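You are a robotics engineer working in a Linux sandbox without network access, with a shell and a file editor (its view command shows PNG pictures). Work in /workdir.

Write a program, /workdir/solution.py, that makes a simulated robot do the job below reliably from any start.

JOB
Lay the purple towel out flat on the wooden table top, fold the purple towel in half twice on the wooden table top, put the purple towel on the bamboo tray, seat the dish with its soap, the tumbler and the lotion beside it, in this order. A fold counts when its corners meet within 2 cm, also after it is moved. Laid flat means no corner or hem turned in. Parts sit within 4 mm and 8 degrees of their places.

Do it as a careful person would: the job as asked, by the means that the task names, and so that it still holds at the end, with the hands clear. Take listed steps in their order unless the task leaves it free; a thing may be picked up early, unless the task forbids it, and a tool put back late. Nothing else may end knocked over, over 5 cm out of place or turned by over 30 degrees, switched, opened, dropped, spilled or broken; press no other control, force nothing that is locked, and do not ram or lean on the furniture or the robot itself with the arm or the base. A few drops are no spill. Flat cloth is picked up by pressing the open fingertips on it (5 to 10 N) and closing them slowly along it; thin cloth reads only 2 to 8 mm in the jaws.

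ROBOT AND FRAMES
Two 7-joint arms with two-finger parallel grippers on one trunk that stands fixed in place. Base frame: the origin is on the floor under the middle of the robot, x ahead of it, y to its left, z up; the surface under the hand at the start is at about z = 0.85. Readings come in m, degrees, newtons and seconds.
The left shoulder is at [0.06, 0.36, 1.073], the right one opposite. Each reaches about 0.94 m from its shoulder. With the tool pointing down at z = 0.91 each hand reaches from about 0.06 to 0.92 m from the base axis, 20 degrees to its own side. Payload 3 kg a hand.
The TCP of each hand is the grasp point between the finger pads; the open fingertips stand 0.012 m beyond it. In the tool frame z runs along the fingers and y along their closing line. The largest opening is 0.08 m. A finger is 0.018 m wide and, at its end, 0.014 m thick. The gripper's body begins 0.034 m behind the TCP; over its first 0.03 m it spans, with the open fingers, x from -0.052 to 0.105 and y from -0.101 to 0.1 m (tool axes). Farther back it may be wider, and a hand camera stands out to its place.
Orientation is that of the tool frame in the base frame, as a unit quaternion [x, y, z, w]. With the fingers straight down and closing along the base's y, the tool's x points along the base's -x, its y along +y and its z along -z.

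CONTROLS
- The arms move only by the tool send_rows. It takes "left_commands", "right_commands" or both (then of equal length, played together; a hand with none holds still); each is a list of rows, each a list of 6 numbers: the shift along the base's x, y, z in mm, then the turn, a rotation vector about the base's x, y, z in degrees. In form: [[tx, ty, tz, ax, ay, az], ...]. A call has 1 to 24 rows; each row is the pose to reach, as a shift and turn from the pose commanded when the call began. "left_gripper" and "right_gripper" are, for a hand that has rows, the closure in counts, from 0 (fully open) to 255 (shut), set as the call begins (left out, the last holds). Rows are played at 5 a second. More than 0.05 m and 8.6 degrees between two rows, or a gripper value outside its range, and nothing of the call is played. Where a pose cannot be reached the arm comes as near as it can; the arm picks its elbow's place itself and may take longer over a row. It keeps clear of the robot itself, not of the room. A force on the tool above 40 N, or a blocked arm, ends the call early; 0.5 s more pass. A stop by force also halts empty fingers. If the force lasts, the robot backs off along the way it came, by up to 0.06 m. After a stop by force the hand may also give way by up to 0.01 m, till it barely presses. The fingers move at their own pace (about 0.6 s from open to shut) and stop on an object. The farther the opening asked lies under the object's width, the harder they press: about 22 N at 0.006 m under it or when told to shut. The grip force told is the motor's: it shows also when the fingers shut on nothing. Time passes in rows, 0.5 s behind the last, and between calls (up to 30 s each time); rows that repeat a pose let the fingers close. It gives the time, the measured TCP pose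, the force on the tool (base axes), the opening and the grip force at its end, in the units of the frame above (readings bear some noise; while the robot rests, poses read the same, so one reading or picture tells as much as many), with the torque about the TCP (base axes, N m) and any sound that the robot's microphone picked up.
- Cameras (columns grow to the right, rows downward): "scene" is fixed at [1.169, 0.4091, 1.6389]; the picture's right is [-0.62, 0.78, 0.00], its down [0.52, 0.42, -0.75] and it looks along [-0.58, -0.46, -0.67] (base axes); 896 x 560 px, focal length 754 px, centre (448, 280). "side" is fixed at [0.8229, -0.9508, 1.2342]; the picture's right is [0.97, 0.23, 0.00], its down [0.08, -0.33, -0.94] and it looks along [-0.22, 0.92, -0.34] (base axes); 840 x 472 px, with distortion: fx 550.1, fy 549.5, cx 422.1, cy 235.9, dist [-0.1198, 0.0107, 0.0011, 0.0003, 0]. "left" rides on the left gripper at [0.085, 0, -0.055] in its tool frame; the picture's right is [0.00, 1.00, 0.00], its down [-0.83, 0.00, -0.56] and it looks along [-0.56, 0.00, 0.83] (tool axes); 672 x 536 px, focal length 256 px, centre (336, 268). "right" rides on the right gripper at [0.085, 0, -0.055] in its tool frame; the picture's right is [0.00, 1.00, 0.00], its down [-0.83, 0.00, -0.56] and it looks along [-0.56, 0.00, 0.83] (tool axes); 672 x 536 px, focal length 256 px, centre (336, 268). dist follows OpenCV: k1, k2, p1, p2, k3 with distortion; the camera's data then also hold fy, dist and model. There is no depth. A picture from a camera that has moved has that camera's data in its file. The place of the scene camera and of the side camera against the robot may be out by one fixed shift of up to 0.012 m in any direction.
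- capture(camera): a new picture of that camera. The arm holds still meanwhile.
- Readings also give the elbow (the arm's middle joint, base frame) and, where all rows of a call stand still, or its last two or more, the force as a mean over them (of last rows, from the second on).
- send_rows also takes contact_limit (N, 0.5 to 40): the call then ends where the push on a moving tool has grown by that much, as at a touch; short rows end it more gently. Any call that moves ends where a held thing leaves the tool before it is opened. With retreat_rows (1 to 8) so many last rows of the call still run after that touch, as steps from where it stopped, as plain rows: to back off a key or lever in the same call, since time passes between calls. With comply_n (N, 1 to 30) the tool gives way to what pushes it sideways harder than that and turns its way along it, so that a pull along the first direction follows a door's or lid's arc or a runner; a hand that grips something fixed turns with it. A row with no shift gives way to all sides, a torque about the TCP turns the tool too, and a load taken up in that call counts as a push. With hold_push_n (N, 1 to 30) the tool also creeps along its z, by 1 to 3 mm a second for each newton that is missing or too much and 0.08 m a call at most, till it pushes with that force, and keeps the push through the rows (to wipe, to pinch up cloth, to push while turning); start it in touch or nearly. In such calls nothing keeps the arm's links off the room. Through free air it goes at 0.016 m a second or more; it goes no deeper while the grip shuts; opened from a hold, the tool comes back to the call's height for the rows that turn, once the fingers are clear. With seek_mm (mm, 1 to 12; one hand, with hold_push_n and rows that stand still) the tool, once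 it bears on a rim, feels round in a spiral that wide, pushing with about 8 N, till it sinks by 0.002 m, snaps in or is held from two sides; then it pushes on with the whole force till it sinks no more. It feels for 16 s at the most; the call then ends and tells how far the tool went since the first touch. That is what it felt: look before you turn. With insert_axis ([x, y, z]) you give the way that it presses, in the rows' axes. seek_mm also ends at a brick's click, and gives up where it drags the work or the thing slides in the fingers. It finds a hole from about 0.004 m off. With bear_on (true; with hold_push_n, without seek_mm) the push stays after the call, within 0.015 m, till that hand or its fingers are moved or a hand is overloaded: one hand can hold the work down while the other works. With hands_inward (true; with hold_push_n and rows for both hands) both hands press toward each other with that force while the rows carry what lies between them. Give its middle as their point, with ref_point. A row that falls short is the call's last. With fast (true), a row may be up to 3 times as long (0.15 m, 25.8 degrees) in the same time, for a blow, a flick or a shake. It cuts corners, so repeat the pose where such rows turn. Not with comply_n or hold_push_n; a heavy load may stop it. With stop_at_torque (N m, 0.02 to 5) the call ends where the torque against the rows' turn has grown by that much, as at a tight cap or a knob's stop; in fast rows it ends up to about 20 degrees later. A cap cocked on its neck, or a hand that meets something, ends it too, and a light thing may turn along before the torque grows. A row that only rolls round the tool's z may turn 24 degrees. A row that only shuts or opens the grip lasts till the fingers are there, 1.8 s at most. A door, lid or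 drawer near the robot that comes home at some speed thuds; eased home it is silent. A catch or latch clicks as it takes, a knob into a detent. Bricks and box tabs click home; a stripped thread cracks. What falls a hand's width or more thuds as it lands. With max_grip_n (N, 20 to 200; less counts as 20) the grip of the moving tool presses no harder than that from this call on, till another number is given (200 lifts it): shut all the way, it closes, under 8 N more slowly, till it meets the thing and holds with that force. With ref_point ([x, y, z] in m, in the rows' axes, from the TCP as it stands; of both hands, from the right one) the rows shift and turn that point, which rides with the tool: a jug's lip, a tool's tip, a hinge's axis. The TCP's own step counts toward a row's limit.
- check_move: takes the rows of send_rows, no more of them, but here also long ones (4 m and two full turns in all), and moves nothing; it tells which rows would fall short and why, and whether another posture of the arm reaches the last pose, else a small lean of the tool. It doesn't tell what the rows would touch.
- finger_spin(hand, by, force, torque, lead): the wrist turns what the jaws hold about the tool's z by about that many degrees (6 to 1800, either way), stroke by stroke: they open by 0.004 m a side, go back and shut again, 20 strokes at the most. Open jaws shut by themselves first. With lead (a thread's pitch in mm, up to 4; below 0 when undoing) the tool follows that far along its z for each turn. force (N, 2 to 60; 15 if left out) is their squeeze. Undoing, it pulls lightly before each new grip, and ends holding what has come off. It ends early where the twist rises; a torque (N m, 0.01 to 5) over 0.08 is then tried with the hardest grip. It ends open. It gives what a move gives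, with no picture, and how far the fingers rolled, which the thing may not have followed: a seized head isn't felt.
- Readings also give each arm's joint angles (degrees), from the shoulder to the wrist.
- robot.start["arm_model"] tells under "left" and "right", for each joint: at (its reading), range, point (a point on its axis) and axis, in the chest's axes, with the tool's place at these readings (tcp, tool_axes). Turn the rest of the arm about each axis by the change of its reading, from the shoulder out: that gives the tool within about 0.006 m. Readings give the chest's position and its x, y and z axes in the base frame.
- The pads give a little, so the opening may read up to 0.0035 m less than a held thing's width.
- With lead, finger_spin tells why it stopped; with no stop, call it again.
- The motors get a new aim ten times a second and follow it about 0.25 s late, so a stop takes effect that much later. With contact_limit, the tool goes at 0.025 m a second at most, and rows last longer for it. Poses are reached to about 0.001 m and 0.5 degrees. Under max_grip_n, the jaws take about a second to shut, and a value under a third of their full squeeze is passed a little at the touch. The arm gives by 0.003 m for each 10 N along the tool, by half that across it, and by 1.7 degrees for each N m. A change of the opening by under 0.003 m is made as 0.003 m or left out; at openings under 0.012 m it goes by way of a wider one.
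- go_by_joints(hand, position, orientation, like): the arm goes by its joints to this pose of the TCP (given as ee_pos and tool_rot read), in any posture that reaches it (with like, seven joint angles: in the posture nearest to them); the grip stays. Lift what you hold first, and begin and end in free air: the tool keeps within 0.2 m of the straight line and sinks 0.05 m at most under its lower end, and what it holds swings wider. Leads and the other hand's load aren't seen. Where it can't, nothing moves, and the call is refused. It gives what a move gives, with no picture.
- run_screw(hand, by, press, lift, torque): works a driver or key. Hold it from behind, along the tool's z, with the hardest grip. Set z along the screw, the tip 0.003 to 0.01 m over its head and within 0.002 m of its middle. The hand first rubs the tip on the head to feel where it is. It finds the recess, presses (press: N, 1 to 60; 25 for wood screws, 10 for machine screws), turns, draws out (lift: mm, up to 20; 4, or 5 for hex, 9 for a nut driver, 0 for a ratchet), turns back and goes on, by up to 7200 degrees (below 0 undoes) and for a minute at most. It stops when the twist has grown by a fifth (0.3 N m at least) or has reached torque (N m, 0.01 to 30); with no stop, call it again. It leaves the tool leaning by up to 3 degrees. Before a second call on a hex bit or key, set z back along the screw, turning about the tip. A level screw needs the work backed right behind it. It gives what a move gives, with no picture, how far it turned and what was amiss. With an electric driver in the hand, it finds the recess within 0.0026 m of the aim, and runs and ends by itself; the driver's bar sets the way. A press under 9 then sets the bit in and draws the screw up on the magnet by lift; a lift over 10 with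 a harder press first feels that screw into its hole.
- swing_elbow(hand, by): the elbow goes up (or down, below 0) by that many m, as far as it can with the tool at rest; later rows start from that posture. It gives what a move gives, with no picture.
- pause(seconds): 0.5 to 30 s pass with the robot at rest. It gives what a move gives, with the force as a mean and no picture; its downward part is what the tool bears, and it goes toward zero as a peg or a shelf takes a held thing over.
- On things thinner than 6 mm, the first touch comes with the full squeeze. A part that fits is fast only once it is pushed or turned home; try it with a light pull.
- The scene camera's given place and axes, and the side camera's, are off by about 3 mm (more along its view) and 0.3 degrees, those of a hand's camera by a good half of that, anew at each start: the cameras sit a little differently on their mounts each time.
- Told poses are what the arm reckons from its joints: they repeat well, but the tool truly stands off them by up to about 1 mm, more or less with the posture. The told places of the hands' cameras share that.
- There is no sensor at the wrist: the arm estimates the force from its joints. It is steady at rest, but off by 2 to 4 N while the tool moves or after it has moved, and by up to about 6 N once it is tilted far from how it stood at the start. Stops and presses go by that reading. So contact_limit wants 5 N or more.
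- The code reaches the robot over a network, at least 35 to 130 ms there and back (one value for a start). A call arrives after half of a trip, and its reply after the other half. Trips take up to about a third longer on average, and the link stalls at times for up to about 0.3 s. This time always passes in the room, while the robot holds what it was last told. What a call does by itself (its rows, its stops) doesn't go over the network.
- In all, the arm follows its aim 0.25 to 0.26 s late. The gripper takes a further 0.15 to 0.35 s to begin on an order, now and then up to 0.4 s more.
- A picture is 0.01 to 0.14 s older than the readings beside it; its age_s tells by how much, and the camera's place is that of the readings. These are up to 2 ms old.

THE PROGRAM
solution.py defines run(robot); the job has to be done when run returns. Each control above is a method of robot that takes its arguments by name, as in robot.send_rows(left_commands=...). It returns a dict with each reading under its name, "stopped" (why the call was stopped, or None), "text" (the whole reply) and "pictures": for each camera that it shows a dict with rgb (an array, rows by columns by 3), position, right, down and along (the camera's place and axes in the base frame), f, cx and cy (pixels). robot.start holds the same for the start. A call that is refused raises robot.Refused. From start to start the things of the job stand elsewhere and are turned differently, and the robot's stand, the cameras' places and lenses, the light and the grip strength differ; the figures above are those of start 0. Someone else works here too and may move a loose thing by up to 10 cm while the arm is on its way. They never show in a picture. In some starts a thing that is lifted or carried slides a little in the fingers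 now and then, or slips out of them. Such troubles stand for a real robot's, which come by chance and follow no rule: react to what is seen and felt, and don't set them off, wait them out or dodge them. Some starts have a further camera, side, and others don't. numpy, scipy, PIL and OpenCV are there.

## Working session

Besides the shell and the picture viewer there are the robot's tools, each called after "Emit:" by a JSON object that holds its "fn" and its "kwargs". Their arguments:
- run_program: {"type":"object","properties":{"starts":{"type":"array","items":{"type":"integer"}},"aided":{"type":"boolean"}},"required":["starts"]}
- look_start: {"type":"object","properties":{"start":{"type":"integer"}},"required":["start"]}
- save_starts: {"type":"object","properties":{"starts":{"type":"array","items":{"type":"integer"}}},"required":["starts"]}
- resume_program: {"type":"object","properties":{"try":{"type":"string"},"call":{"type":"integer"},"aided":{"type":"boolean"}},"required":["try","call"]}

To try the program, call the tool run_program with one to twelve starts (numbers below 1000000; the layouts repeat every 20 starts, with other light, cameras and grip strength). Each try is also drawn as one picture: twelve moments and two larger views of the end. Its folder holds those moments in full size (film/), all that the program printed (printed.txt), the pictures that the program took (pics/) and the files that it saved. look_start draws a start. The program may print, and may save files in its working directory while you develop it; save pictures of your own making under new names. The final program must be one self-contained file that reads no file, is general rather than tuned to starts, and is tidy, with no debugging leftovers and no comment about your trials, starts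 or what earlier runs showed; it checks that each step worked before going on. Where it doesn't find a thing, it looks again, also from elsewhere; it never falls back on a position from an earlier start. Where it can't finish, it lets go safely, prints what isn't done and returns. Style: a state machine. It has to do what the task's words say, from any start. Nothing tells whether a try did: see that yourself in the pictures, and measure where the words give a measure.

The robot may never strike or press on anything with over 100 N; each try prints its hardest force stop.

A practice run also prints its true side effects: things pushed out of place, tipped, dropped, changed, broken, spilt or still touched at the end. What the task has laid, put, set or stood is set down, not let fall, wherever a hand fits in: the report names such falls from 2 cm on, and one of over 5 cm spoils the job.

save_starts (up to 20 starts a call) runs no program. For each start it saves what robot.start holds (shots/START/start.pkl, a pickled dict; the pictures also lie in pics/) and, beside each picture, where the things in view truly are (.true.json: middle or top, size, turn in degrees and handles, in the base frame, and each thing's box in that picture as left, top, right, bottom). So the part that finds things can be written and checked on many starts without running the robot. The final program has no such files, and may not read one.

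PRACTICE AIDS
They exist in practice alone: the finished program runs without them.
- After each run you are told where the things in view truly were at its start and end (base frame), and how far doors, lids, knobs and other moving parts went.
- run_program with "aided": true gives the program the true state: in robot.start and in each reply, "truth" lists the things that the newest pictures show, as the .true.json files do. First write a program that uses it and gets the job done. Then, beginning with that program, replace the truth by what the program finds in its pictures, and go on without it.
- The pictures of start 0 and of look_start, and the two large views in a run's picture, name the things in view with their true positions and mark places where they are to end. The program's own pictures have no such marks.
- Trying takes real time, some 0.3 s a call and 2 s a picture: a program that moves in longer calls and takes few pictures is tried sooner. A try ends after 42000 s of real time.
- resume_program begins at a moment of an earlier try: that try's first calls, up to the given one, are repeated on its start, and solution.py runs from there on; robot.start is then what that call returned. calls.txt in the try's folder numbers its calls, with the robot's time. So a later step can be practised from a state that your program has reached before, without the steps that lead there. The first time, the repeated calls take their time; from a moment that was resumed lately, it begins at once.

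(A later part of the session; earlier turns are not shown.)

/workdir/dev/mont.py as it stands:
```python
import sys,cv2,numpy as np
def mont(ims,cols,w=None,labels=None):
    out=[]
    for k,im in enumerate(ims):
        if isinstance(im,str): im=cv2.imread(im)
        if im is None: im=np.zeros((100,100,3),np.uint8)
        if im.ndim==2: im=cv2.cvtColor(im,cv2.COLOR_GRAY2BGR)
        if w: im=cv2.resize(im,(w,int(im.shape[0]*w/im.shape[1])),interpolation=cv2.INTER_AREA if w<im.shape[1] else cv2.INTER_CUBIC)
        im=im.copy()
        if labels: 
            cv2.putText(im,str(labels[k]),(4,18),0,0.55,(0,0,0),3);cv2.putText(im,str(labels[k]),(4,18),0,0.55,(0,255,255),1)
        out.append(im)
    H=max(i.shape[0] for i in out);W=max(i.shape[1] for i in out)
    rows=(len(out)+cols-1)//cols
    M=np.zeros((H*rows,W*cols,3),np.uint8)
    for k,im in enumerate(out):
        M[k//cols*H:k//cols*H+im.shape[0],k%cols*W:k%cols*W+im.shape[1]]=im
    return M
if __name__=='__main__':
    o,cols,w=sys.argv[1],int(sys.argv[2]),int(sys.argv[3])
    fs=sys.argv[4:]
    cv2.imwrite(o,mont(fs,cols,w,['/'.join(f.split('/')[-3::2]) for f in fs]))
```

```bash
cd /workdir; for tag in "PINCH hem" laid "FLAT" "PINCH F1" HANG1 ERR1 ERRT "PINCH F2" HANG2 LAID2 ERR2 "PINCH T" "  PINCHED" "  HANG3" ERR3 "   !!"; do echo "== $tag"; for s in 12 0 17 5 9 18 2 3 7 13 14 16; do grep "^$tag" runs/011_start$s/log.txt | sed -e "s/^$tag/$s/" -e 's/, /,/g' | cut -c1-175; done; done
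```

```text
== PINCH hem
12 t30 l o29.7 h23 r o30.1 h25 | l o3.8 h25 r o5.3 h27
0 t25 l o29.8 h24 r o30.0 h25 | l o4.4 h24 r o2.8 h26
17 t29 l o29.7 h24 r o30.0 h26 | l o4.2 h25 r o3.4 h29
5 t24 l o30.0 h24 r o30.0 h25 | l o7.8 h27 r o5.1 h27
9 t26 l o30.5 h24 r o30.0 h26 | l o4.3 h25 r o3.8 h26
18 t23 l o30.3 h24 r o29.9 h26 | l o7.5 h26 r o3.7 h29
2 t17 l o29.3 h24 r o29.6 h26 | l o8.2 h26 r o4.3 h27
3 t29 l o30.0 h22 r o29.9 h26 | l o4.3 h23 r o5.2 h27
7 t27 l o30.0 h24 r o30.0 h27 | l o4.4 h25 r o6.9 h29
13 t20 l o30.2 h23 r o30.2 h26 | l o4.6 h24 r o6.1 h27
14 t18 l o30.7 h23 r o29.7 h26 | l o7.3 h25 r o4.3 h28
16 t27 l o29.7 h23 r o29.7 h26 | l o4.2 h25 r o4.2 h26
== laid
12 l o3.8 h57 r o4.9 h56 [[6.0,-1.0],[40.0,21.0]] [0,0,1]
0 l o4.4 h24 r o2.4 h23 [[16.0,-5.0],[16.0,5.0]] [0,0,1]
17 l o3.9 h24 r o3.1 h22 [[14.0,-4.0],[19.0,7.0]] [0,1,0]
5 l o7.5 h25 r o3.3 h25 [[0.0,-0.0],[22.0,12.0]] [-1,1,2]
9 l o4.3 h22 r o3.6 h21 [[-0.0,0.0],[3.0,2.0]] [0,0,-1]
18 l o7.5 h25 r o3.7 h22 [[-0.0,-0.0],[0.0,-0.0]] [0,0,0]
2 l o7.8 h24 r o4.3 h21 [[0.0,0.0],[0.0,0.0]] [0,-1,-1]
3 l o4.2 h22 r o4.7 h22 [[-0.0,0.0],[-0.0,0.0]] [0,0,0]
7 l o4.4 h22 r o4.8 h23 [[-0.0,0.0],[0.0,0.0]] [1,0,1]
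13 l o4.3 h22 r o5.5 h22 [[-0.0,0.0],[0.0,-0.0]] [0,0,0]
14 l o7.3 h22 r o4.3 h22 [[-0.0,-0.0],[5.0,1.0]] [0,0,0]
16 l o4.2 h22 r o3.8 h21 [[-0.0,0.0],[15.0,7.0]] [0,0,-1]
== FLAT
12 [[38,-165,3],[391,-148,7],[387,144,8],[27,134,3]] 1.0 0.858 sides [360,353]
0 [[10,-145,3],[364,-151,3],[372,143,5],[25,152,3]] 1.0 0.86 sides [347,354]
17 [[25,-158,3],[370,-146,4],[372,145,6],[23,140,3]] 1.0 0.86 sides [349,345]
5 [[41,-39,3],[372,-143,4],[361,145,13],[219,155,3]] 0.75 0.882 sides [143,347]
9 [[20,-163,3],[372,-147,6],[371,143,5],[17,135,3]] 0.99 0.86 sides [354,352]
18 [[37,-32,3],[371,-144,4],[359,144,12],[219,159,3]] 0.76 0.883 sides [141,352]
2 [[36,-30,3],[370,-145,5],[360,145,12],[222,156,3]] 0.76 0.883 sides [139,353]
3 [[20,-157,3],[370,-145,6],[372,143,3],[18,140,3]] 0.99 0.86 sides [354,350]
7 [[19,-160,3],[371,-144,4],[372,142,4],[19,139,3]] 0.99 0.862 sides [353,352]
13 [[53,-155,3],[374,-144,5],[371,144,5],[18,141,3]] 0.97 0.879 sides [353,321]
14 [[36,-28,3],[371,-144,4],[360,145,13],[205,170,3]] 0.77 0.883 sides [157,355]
16 [[23,-163,3],[371,-147,5],[370,144,3],[20,135,3]] 1.0 0.86 sides [350,348]
== PINCH F1
12 t56 l o44.4 h16 r o45.1 h16 | l o5.9 h16 r o3.8 h16
0 t46 l o44.8 h15 r o45.2 h15 | l o4.2 h16 r o4.2 h15
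17 t55 l o45.1 h16 r o44.8 h15 | l o3.9 h17 r o6.7 h16
5 t50 l o45.0 h22 r o44.7 h15 | l o6.0 h25 r o4.8 h16
9 t52 l o45.1 h16 r o44.6 h16 | l o4.6 h18 r o6.5 h16
18 t48 l o44.9 h21 r o44.9 h16 | l o5.4 h24 r o3.7 h17
2 t42 l o44.5 h21 r o44.9 h16 | l o6.2 h23 r o4.3 h17
3 t55 l o45.0 h16 r o44.9 h16 | l o4.1 h17 r o3.8 h17
7 t53 l o44.9 h16 r o44.9 h17 | l o4.6 h17 r o4.2 h17
13 t42 l o44.9 h16 r o44.9 h16 | l o4.3 h17 r o4.9 h17
14 t44 l o44.9 h21 r o44.9 h16 | l o4.6 h23 r o6.9 h17
16 t54 l o45.1 h16 r o44.4 h16 | l o4.6 h17 r o4.2 h16
== HANG1
12 l o5.6 h161 r o3.8 h160 [-12,-5,28] [-11,-6,24] [-4,-28,-29,-1]
0 l o4.2 h160 r o4.2 h160 [-8,-7,29] [-3,-9,27] [-2,-29,-31,-2]
17 l o3.9 h159 r o3.9 h160 [-10,-7,29] [-4,-10,28] [-3,-31,-32,-3]
5 l o5.7 h159 r o4.2 h160 [-15,-9,-59] [-1,-36,29] [-6,-35,102,43]
9 l o4.6 h160 r o4.1 h160 [-7,-10,28] [-5,-10,27] [-2,-29,-30,-2]
18 l o5.1 h160 r o3.7 h160 [-13,-10,-59] [-1,-33,28] [2,-26,102,43]
2 l o5.1 h161 r o4.3 h161 [1,-98,-180] [-80,-36,41] [7,-34,99,-81]
3 l o4.1 h160 r o3.8 h160 [-7,-7,30] [-6,-8,27] [-3,-30,-31,-1]
7 l o4.6 h160 r o4.2 h160 [-9,-10,28] [-3,-11,29] [-3,-32,-31,-3]
13 l o4.3 h160 r o4.6 h160 [-6,13,30] [-11,12,-7] [-20,-13,-31,-1]
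14 l o4.3 h160 r o5.9 h160 [-17,-93,-179] [-30,-44,13] [16,3,93,-86]
16 l o4.6 h160 r o4.2 h160 [-7,-9,30] [-6,-10,28] [-3,-31,-32,-2]
== ERR1
12 top-bottom [25,-4,7] [21,-5,6] at [23,146,3] [36,-146,3] 0.866
0 top-bottom [24,-7,7] [23,-9,5] at [25,146,3] [28,-144,3] 0.876
17 top-bottom [25,-6,7] [25,-11,3] at [23,145,3] [30,-143,5] 0.874
5 top-bottom [-73,-11,0] [25,-35,0] at [149,158,3] [34,-107,3] 0.885
9 top-bottom [23,-8,7] [22,-10,5] at [23,143,3] [36,-147,3] 0.88
18 top-bottom [-67,-2,0] [20,-33,0] at [148,155,3] [19,-100,3] 0.883
2 top-bottom [-181,-96,-1] [21,-72,0] at [161,161,3] [29,-99,3] 0.884
3 top-bottom [25,-7,7] [24,-9,6] at [22,150,3] [24,-142,3] 0.879
7 top-bottom [24,-9,7] [25,-12,4] at [20,147,3] [25,-143,4] 0.877
13 top-bottom [26,15,3] [-11,14,4] at [22,137,3] [45,-153,3] 0.87
14 top-bottom [-187,-90,1] [49,-74,0] at [169,161,3] [38,-106,3] 0.886
16 top-bottom [25,-9,6] [25,-11,4] at [24,151,3] [22,-140,3] 0.882
== ERRT
12 [7,24,7] [7,22,6] angle -1.5 [0,5]
0 [10,24,7] [10,23,5] angle -1.1 [-1,3]
17 [11,23,7] [12,26,4] angle -2.2 [1,4]
5 [13,-78,0] [30,36,0] angle -9.2 [-2,4]
9 [12,22,7] [13,23,5] angle -1.8 [0,3]
18 [19,-74,0] [23,31,0] angle -1.3 [-3,14]
2 [78,-182,0] [73,29,0] angle -10.7 [9,24]
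3 [10,24,7] [10,23,5] angle -1.3 [-1,3]
7 [11,22,7] [13,26,5] angle -0.8 [2,5]
13 [-12,26,4] [-14,-9,5] angle -1.3 [0,5]
14 [60,-186,1] [101,40,0] angle -9.3 [10,16]
16 [11,24,6] [12,26,4] angle -0.4 [2,3]
== PINCH F2
12 0.06 t95 l o59.8 h19 r o59.5 h19 | l o9.1 h20 r o7.7 h21
0 0.06 t81 l o60.0 h19 r o59.6 h18 | l o12.0 h20 r o9.2 h21
17 0.06 t93 l o59.6 h20 r o59.9 h19 | l o10.1 h20 r o8.1 h22
5 0.06 t86 l o59.7 h17 r o59.7 h19 | l o2.4 h18 r o9.0 h20
5 0.07 t98 l o65.4 h18 r o64.8 h19 | l o4.5 h19 r o8.7 h19
5 0.07 t110 l o70.2 h18 r o70.2 h18 | l o6.0 h19 r o8.7 h20
9 0.06 t86 l o60.0 h20 r o59.8 h19 | l o9.8 h21 r o10.1 h21
18 0.06 t88 l o59.8 h15 r o59.8 h20 | l o0.0 h16 r o8.2 h21
18 0.07 t100 l o64.9 h17 r o65.3 h20 | l o2.4 h18 r o8.2 h22
18 0.07 t112 l o69.7 h17 r o70.0 h20 | l o3.1 h18 r o8.8 h20
2 0.06 t79 l o59.7 h16 r o60.1 h20 | l o0.0 h16 r o8.6 h20
2 0.07 t92 l o64.7 h16 r o64.7 h19 | l o2.7 h17 r o8.6 h20
2 0.07 t103 l o69.8 h16 r o69.8 h19 | l o3.1 h17 r o10.1 h23
3 0.06 t90 l o60.0 h20 r o59.6 h19 | l o9.5 h20 r o8.3 h22
7 0.06 t90 l o59.4 h20 r o59.8 h20 | l o10.5 h21 r o10.7 h21
13 0.06 t74 l o59.7 h19 r o60.0 h19 | l o12.5 h20 r o11.0 h21
14 0.06 t78 l o60.4 h14 r o59.7 h20 | l o0.0 h14 r o7.9 h21
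14 0.07 t88 l o64.4 h16 r o64.7 h20 | l o3.0 h16 r o8.6 h21
14 0.07 t98 l o69.6 h16 r o69.6 h20 | l o3.3 h18 r o8.3 h21
16 0.06 t89 l o59.8 h19 r o59.8 h19 | l o10.1 h22 r o10.9 h20
== HANG2
12 l o8.8 h128 r o7.3 h129 [[1,25,-30],[13,37,-12],[-19,21,28]] [-20,-38,-8,20]
0 l o11.8 h129 r o8.8 h129 [[29,6,-11],[31,17,-6],[-3,26,22]] [-12,-17,-6,16]
17 l o9.8 h128 r o7.8 h127 [[11,20,-27],[16,34,-16],[-13,20,25]] [-23,-34,-7,18]
5 l o69.6 h128 r o69.9 h129 [[282,-75,0],[306,-43,2],[30,-71,0]] [5,3,3,3]
9 l o9.6 h129 r o8.6 h128 [[4,10,-26],[12,24,-19],[-11,18,27]] [-26,-33,-7,20]
18 l o70.4 h129 r o70.0 h128 [[287,-40,0],[307,-11,0],[33,-68,0]] [3,3,3,3]
2 l o70.6 h128 r o70.6 h128 [[268,-106,0],[359,-57,0],[104,-141,0]] [3,3,3,3]
3 l o9.4 h128 r o8.2 h129 [[27,16,-17],[34,39,-14],[0,22,20]] [-16,-19,-2,18]
7 l o10.1 h128 r o10.3 h129 [[21,11,-30],[26,27,-22],[-8,19,27]] [-29,-37,-7,20]
13 l o12.5 h129 r o10.4 h128 [[-4,27,-35],[1,8,-9],[-26,25,0]] [-9,-35,0,0]
14 l o70.0 h128 r o70.3 h129 [[265,-125,0],[362,-92,0],[92,-153,2]] [3,3,3,5]
16 l o10.1 h128 r o9.8 h129 [[7,23,-31],[15,39,-21],[-18,20,28]] [-27,-37,-6,22]
== LAID2
12 [[-25,27,7],[-1,38,0],[21,15,14]]
0 [[1,0,-6],[7,14,-8],[16,23,10]]
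17 [[-21,20,4],[-6,34,0],[19,17,15]]
5 [[282,-75,0],[306,-43,2],[30,-71,0]]
9 [[-21,12,3],[-8,24,-4],[20,17,13]]
18 [[287,-40,0],[307,-11,0],[33,-68,0]]
2 [[268,-106,0],[359,-57,0],[104,-141,0]]
3 [[-8,18,3],[0,40,0],[14,19,13]]
7 [[-23,13,1],[-11,28,-4],[21,18,12]]
13 [[-30,28,1],[3,7,-1],[-8,22,15]]
14 [[265,-125,0],[362,-92,0],[92,-153,2]]
16 [[-25,23,4],[-10,39,-1],[17,18,13]]
== ERR2
12 [0,2,1,3] [[0,0,0],[3,-37,0],[-22,-13,7],[22,-22,14]] 44 corner [58,-80,8] centre [128,2,12] 0.881
0 [0,1,2,3] [[0,0,0],[-5,-14,2],[-7,-15,8],[1,11,18]] 27 corner [69,-94,10] centre [131,-4,12] 0.885
17 [0,2,1,3] [[0,0,0],[5,-32,0],[-15,-13,4],[19,-14,16]] 34 corner [51,-82,8] centre [124,-1,12] 0.883
5 [1,2,3,0] [[0,0,0],[-282,75,0],[-252,4,0],[24,32,2]] 309 corner [154,-85,3] centre [155,-18,10] 0.881
9 [0,2,1,3] [[0,0,0],[8,-23,4],[-12,-12,7],[26,-7,17]] 38 corner [41,-88,10] centre [109,-2,12] 0.888
18 [0,1,2,3] [[0,0,0],[-20,-29,0],[-307,11,0],[-274,-57,0]] 307 corner [156,-80,3] centre [150,-12,10] 0.882
2 [0,1,2,3] [[0,0,0],[-91,-49,0],[-359,57,0],[-255,-84,0]] 363 corner [165,-61,3] centre [158,1,8] 0.879
3 [0,2,1,3] [[0,0,0],[0,-41,0],[-8,-22,3],[12,-21,13]] 41 corner [58,-83,7] centre [129,-1,12] 0.887
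7 [0,2,1,3] [[0,0,0],[10,-29,4],[-13,-15,5],[24,-9,17]] 37 corner [42,-81,9] centre [116,0,12] 0.886
13 [0,1,2,3] [[0,0,0],[-31,23,1],[-4,-7,1],[-10,16,17]] 40 corner [39,-70,8] centre [119,4,12] 0.884
14 [0,1,2,3] [[0,0,0],[-97,-33,0],[-362,92,0],[-270,-61,2]] 373 corner [160,-77,4] centre [158,-11,8] 0.879
16 [0,2,1,3] [[0,0,0],[12,-38,1],[-14,-16,6],[23,-17,14]] 39 corner [53,-84,8] centre [123,1,12] 0.881
== PINCH T
12 0.050 t119 r o79.8 h25 | r o18.2 h25
0 0.050 t103 r o80.0 h27 | r o19.0 h25
17 0.050 t115 r o79.8 h25 | r o16.8 h27
9 0.058 t111 r o79.9 h25 | r o17.3 h27
18 0.058 t138 r o79.9 h22 | r o10.2 h20
2 0.058 t131 r o80.0 h20 | r o11.7 h19
3 0.058 t114 r o80.0 h30 | r o15.8 h28
7 0.050 t113 r o79.8 h28 | r o17.6 h28
13 0.050 t95 r o80.0 h27 | r o19.1 h28
14 0.050 t123 r o79.9 h22 | r o10.2 h20
16 0.050 t112 r o79.8 h26 | r o21.3 h27
==   PINCHED
12 [[0,0,0],[3,-38,0],[-23,-11,6],[17,-20,15]]
0 [[0,0,0],[-7,-14,2],[-8,-14,8],[4,14,17]]
17 [[0,0,0],[2,-33,0],[-16,-11,3],[16,-14,16]]
9 [[0,0,0],[6,-24,4],[-14,-10,7],[21,-6,17]]
18 [[0,0,0],[-1,-38,-6],[-273,-4,-6],[-246,-74,-6]]
2 [[0,0,0],[-36,-66,0],[-310,42,0],[-210,-103,0]]
3 [[0,0,0],[-1,-41,0],[-8,-21,3],[12,-20,17]]
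7 [[0,0,0],[8,-29,3],[-14,-13,4],[22,-7,17]]
13 [[0,0,0],[-26,25,0],[-5,-6,1],[-8,18,17]]
14 [[0,0,0],[-61,-55,0],[-325,68,0],[-248,-94,1]]
16 [[0,0,0],[8,-40,0],[-17,-14,5],[19,-19,14]]
==   HANG3
12 r o17.1 h155 [[-25,16,-104],[-66,45,-94],[-27,31,-119],[-57,50,-60]]
0 r o17.4 h155 [[-66,11,-120],[-83,21,-104],[-89,26,-93],[-71,30,-60]]
17 r o16.0 h155 [[-68,17,-96],[-84,55,-70],[-68,25,-104],[-67,52,-42]]
9 r o16.6 h146 [[-68,18,-99],[-88,45,-73],[-77,33,-102],[-75,45,-37]]
18 r o9.9 h148 [[-37,-42,-50],[-56,-56,-61],[-120,68,-145],[-136,-13,-145]]
2 r o11.3 h147 [[-29,-26,-70],[-84,-30,-35],[-105,132,-144],[-103,-56,-144]]
3 r o14.6 h148 [[-67,11,-82],[-90,58,-62],[-80,30,-78],[-68,55,-33]]
7 r o16.0 h155 [[-70,18,-104],[-82,53,-70],[-71,30,-111],[-66,50,-42]]
13 r o17.7 h155 [[-78,26,-66],[-60,25,-93],[-84,38,-59],[-60,38,-56]]
14 r o9.2 h155 [[-63,-26,-77],[-86,-13,-53],[-112,124,-152],[-153,-30,-134]]
16 r o18.5 h156 [[-63,11,-94],[-94,48,-71],[-72,28,-105],[-77,46,-42]]
== ERR3
12 0 0 0.05 [[0,0,0],[-44,-8,0],[-11,24,6],[-27,-26,11]] 52 corner [-79,45] centre [3,-11] 0.908 t135
0 1 0 0.05 [[0,0,0],[-12,-2,5],[-15,-6,8],[9,-24,18]] 30 corner [-94,52] centre [-4,-8] 0.901 t117
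17 0 1 0.05 [[0,0,0],[-16,12,1],[3,31,1],[5,-2,17]] 33 corner [-89,63] centre [-5,-2] 0.894 t131
9 0 0 0.058 [[0,0,0],[-18,-1,8],[-5,19,8],[-2,-25,18]] 44 corner [-86,61] centre [-2,3] 0.908 t126
18 1 0 0.058 [[0,0,0],[-9,0,0],[2,272,-6],[-62,227,-6]] 272 corner [-67,53] centre [-11,56] 0.902 t152
2 0 1 0.058 [[0,0,0],[-50,-40,0],[25,237,-6],[-100,103,-6]] 286 corner [-70,64] centre [-7,54] 0.903 t149
3 1 1 0.058 [[0,0,0],[-33,10,0],[-16,9,2],[-15,-8,16]] 34 corner [-87,59] centre [-4,4] 0.905 t131
7 0 0 0.05 [[0,0,0],[-17,-11,5],[2,18,7],[1,-27,18]] 45 corner [-82,62] centre [-3,-7] 0.901 t127
13 1 0 0.05 [[0,0,0],[20,37,2],[-5,16,2],[19,18,15]] 42 corner [-77,50] centre [-1,-12] 0.905 t110
14 0 1 0.05 [[0,0,0],[-5,4,-3],[38,255,-11],[-107,135,-11]] 257 corner [-76,65] centre [-20,50] 0.905 t140
16 1 1 0.05 [[0,0,0],[-25,19,0],[-3,44,2],[-7,3,16]] 44 corner [-89,35] centre [-2,-11] 0.912 t129
==    !!
12 t138  ['right hand out of reach,approached as far as the arm can: row 10 (row 10: the arm is stretched; short by 0.004 m and 3.0 degrees)']
5 t129  ['right hand out of reach,approached as far as the arm can: row 4 (row 4: the arm is stretched; short by 0.035 m and 0.0 degrees)']
```

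```bash
cd /workdir; ls runs/011_start17/pics | head -70 | tr '\n' ' '; grep PIC runs/011_start17/log.txt | cut -c1-24 | tr '\n' ';'; grep "PIC.*FLAT left" runs/011_start17/log.txt | cut -c1-1200
```

```text
000_left.json 000_left.png 000_right.json 000_right.png 000_scene.json 000_scene.png 000_side.json 000_side.png 002_left.json 002_left.png 003_right.json 003_right.png 006_left.json 006_left.png 007_right.json 007_right.png 015_left.json 015_left.png 018_left.json 018_left.png 019_right.json 019_right.png 029_left.json 029_left.png 030_right.json 030_right.png 038_left.json 038_left.png 039_right.json 039_right.png 040_scene.json 040_scene.png 050_left.json 050_left.png 056_left.json 056_left.png 057_right.json 057_right.png 066_left.json 066_left.png 067_right.json 067_right.png 078_left.json 078_left.png 080_left.json 080_left.png 085_left.json 085_left.png 086_right.json 086_right.png 087_scene.json 087_scene.png 095_left.json 095_left.png 099_left.json 099_left.png 100_right.json 100_right.png 103_right.json 103_right.png 109_right.json 109_right.png 110_scene.json 110_scene.png 112_right.json 112_right.png PIC 1 V1 left {"tcp": [0;PIC 2 V1 right {"tcp": [;PIC 3 V2 left {"tcp": [0;PIC 4 V2 right {"tcp": [;PIC 5 SLID left {"tcp": ;PIC 6 OVERHEM left {"tcp;PIC 7 OVERHEM right {"tc;PIC 8 HANG0 left {"tcp":;PIC 9 HANG0 right {"tcp";PIC 10 FLAT left {"tcp":;PIC 11 FLAT right {"tcp";PIC 12 FLAT scene {"tcp";PIC 13 HANG1 left {"tcp";PIC 14 FOLD1 left {"tcp";PIC 15 FOLD1 right {"tcp;PIC 16 TURNED left {"tcp;PIC 17 TURNED right {"tc;PIC 18 HANG2 left {"tcp";PIC 19 LAID2 left {"tcp";PIC 20 FOLD2 left {"tcp";PIC 21 FOLD2 right {"tcp;PIC 22 FOLD2 scene {"tcp;PIC 23 TP left {"tcp": [;PIC 24 HANG3 left {"tcp";PIC 25 HANG3 right {"tcp;PIC 26 DOWN3 right {"tcp;PIC 27 TRAY right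 {"tcp";PIC 28 TRAY scene {"tcp";PIC 29 TRAY2 right {"tcp;PIC 10 FLAT left {"tcp": [0.7051, 0.1302, 1.0402], "q": [0.705, 0.709, 0.0, 0.003], "truth": [{"name": "purple towel", "centre": [0.735, 0.028, 0.853], "corners": [[0.558, 0.17, 0.853], [0.56, -0.128, 0.853], [0.905, -0.116, 0.854], [0.907, 0.175, 0.856]], "top_z": 0.86, "own_corners": [[0.56, -0.128, 0.853], [0.905, -0.116, 0.854], [0.907, 0.175, 0.856], [0.558, 0.17, 0.853]], "lies_open": 1.0}, {"name": "bamboo tray", "top": [0.815, -0.266, 0.856], "size": [0.21, 0.236], "yaw": -90.0}, {"name": "bamboo guest tray", "centre": [0.815, -0.32, 0.863], "size": [0.33, 0.25, 0.026], "yaw": -90.0, "tilt": 0, "foot_top_z": [0.85, 0.876]}]}
```

View /workdir/runs/011_start17/film.png

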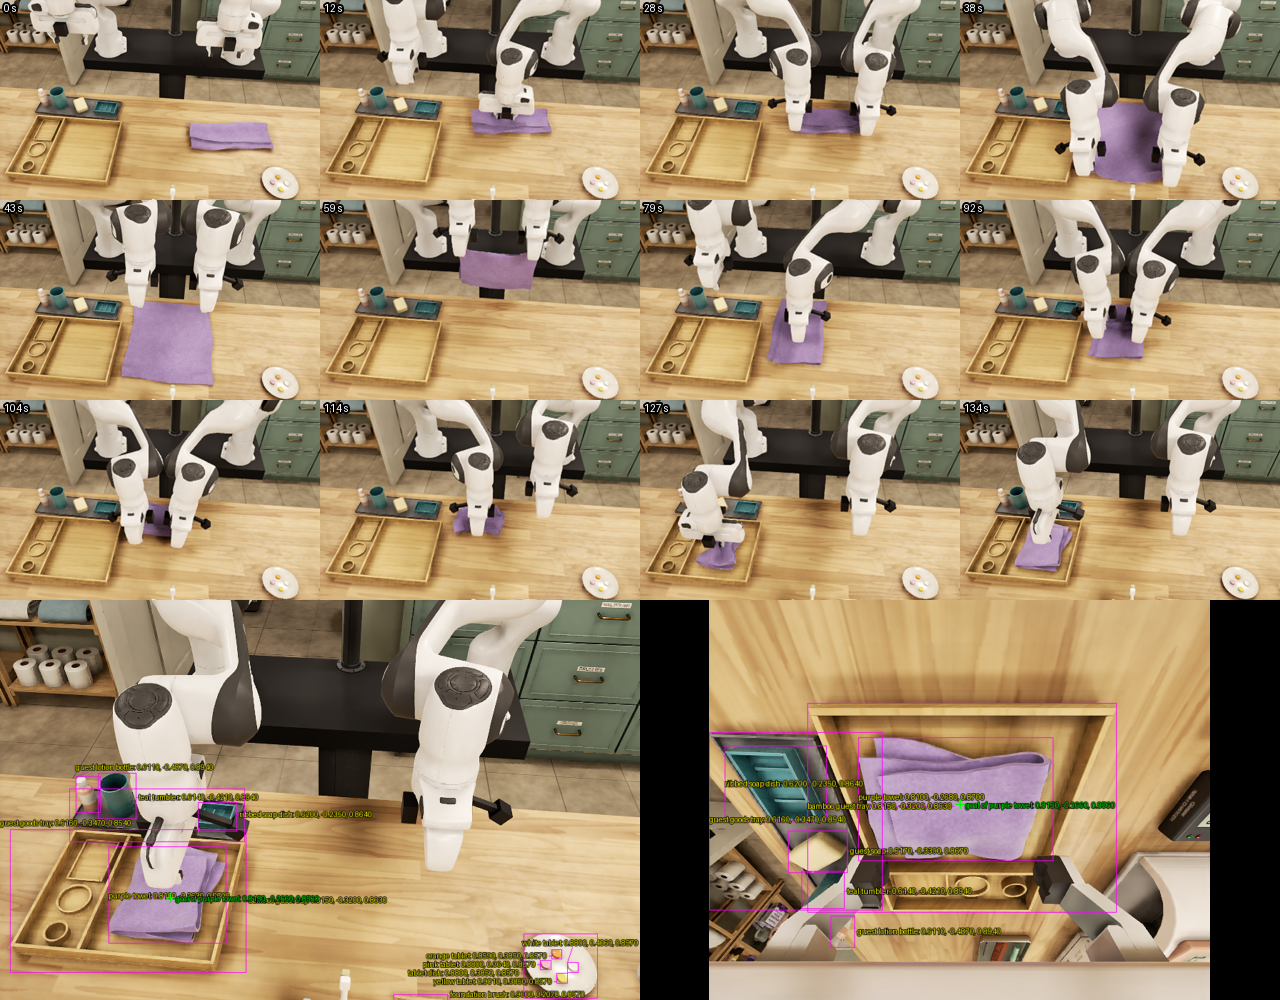

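```bash
cd /workdir; P=runs/011_start17/pics; python dev/mont.py /tmp/m.png 3 560 $P/038_left.png $P/056_left.png $P/066_left.png $P/078_left.png $P/085_left.png $P/086_right.png
```

```text
(no output)
```

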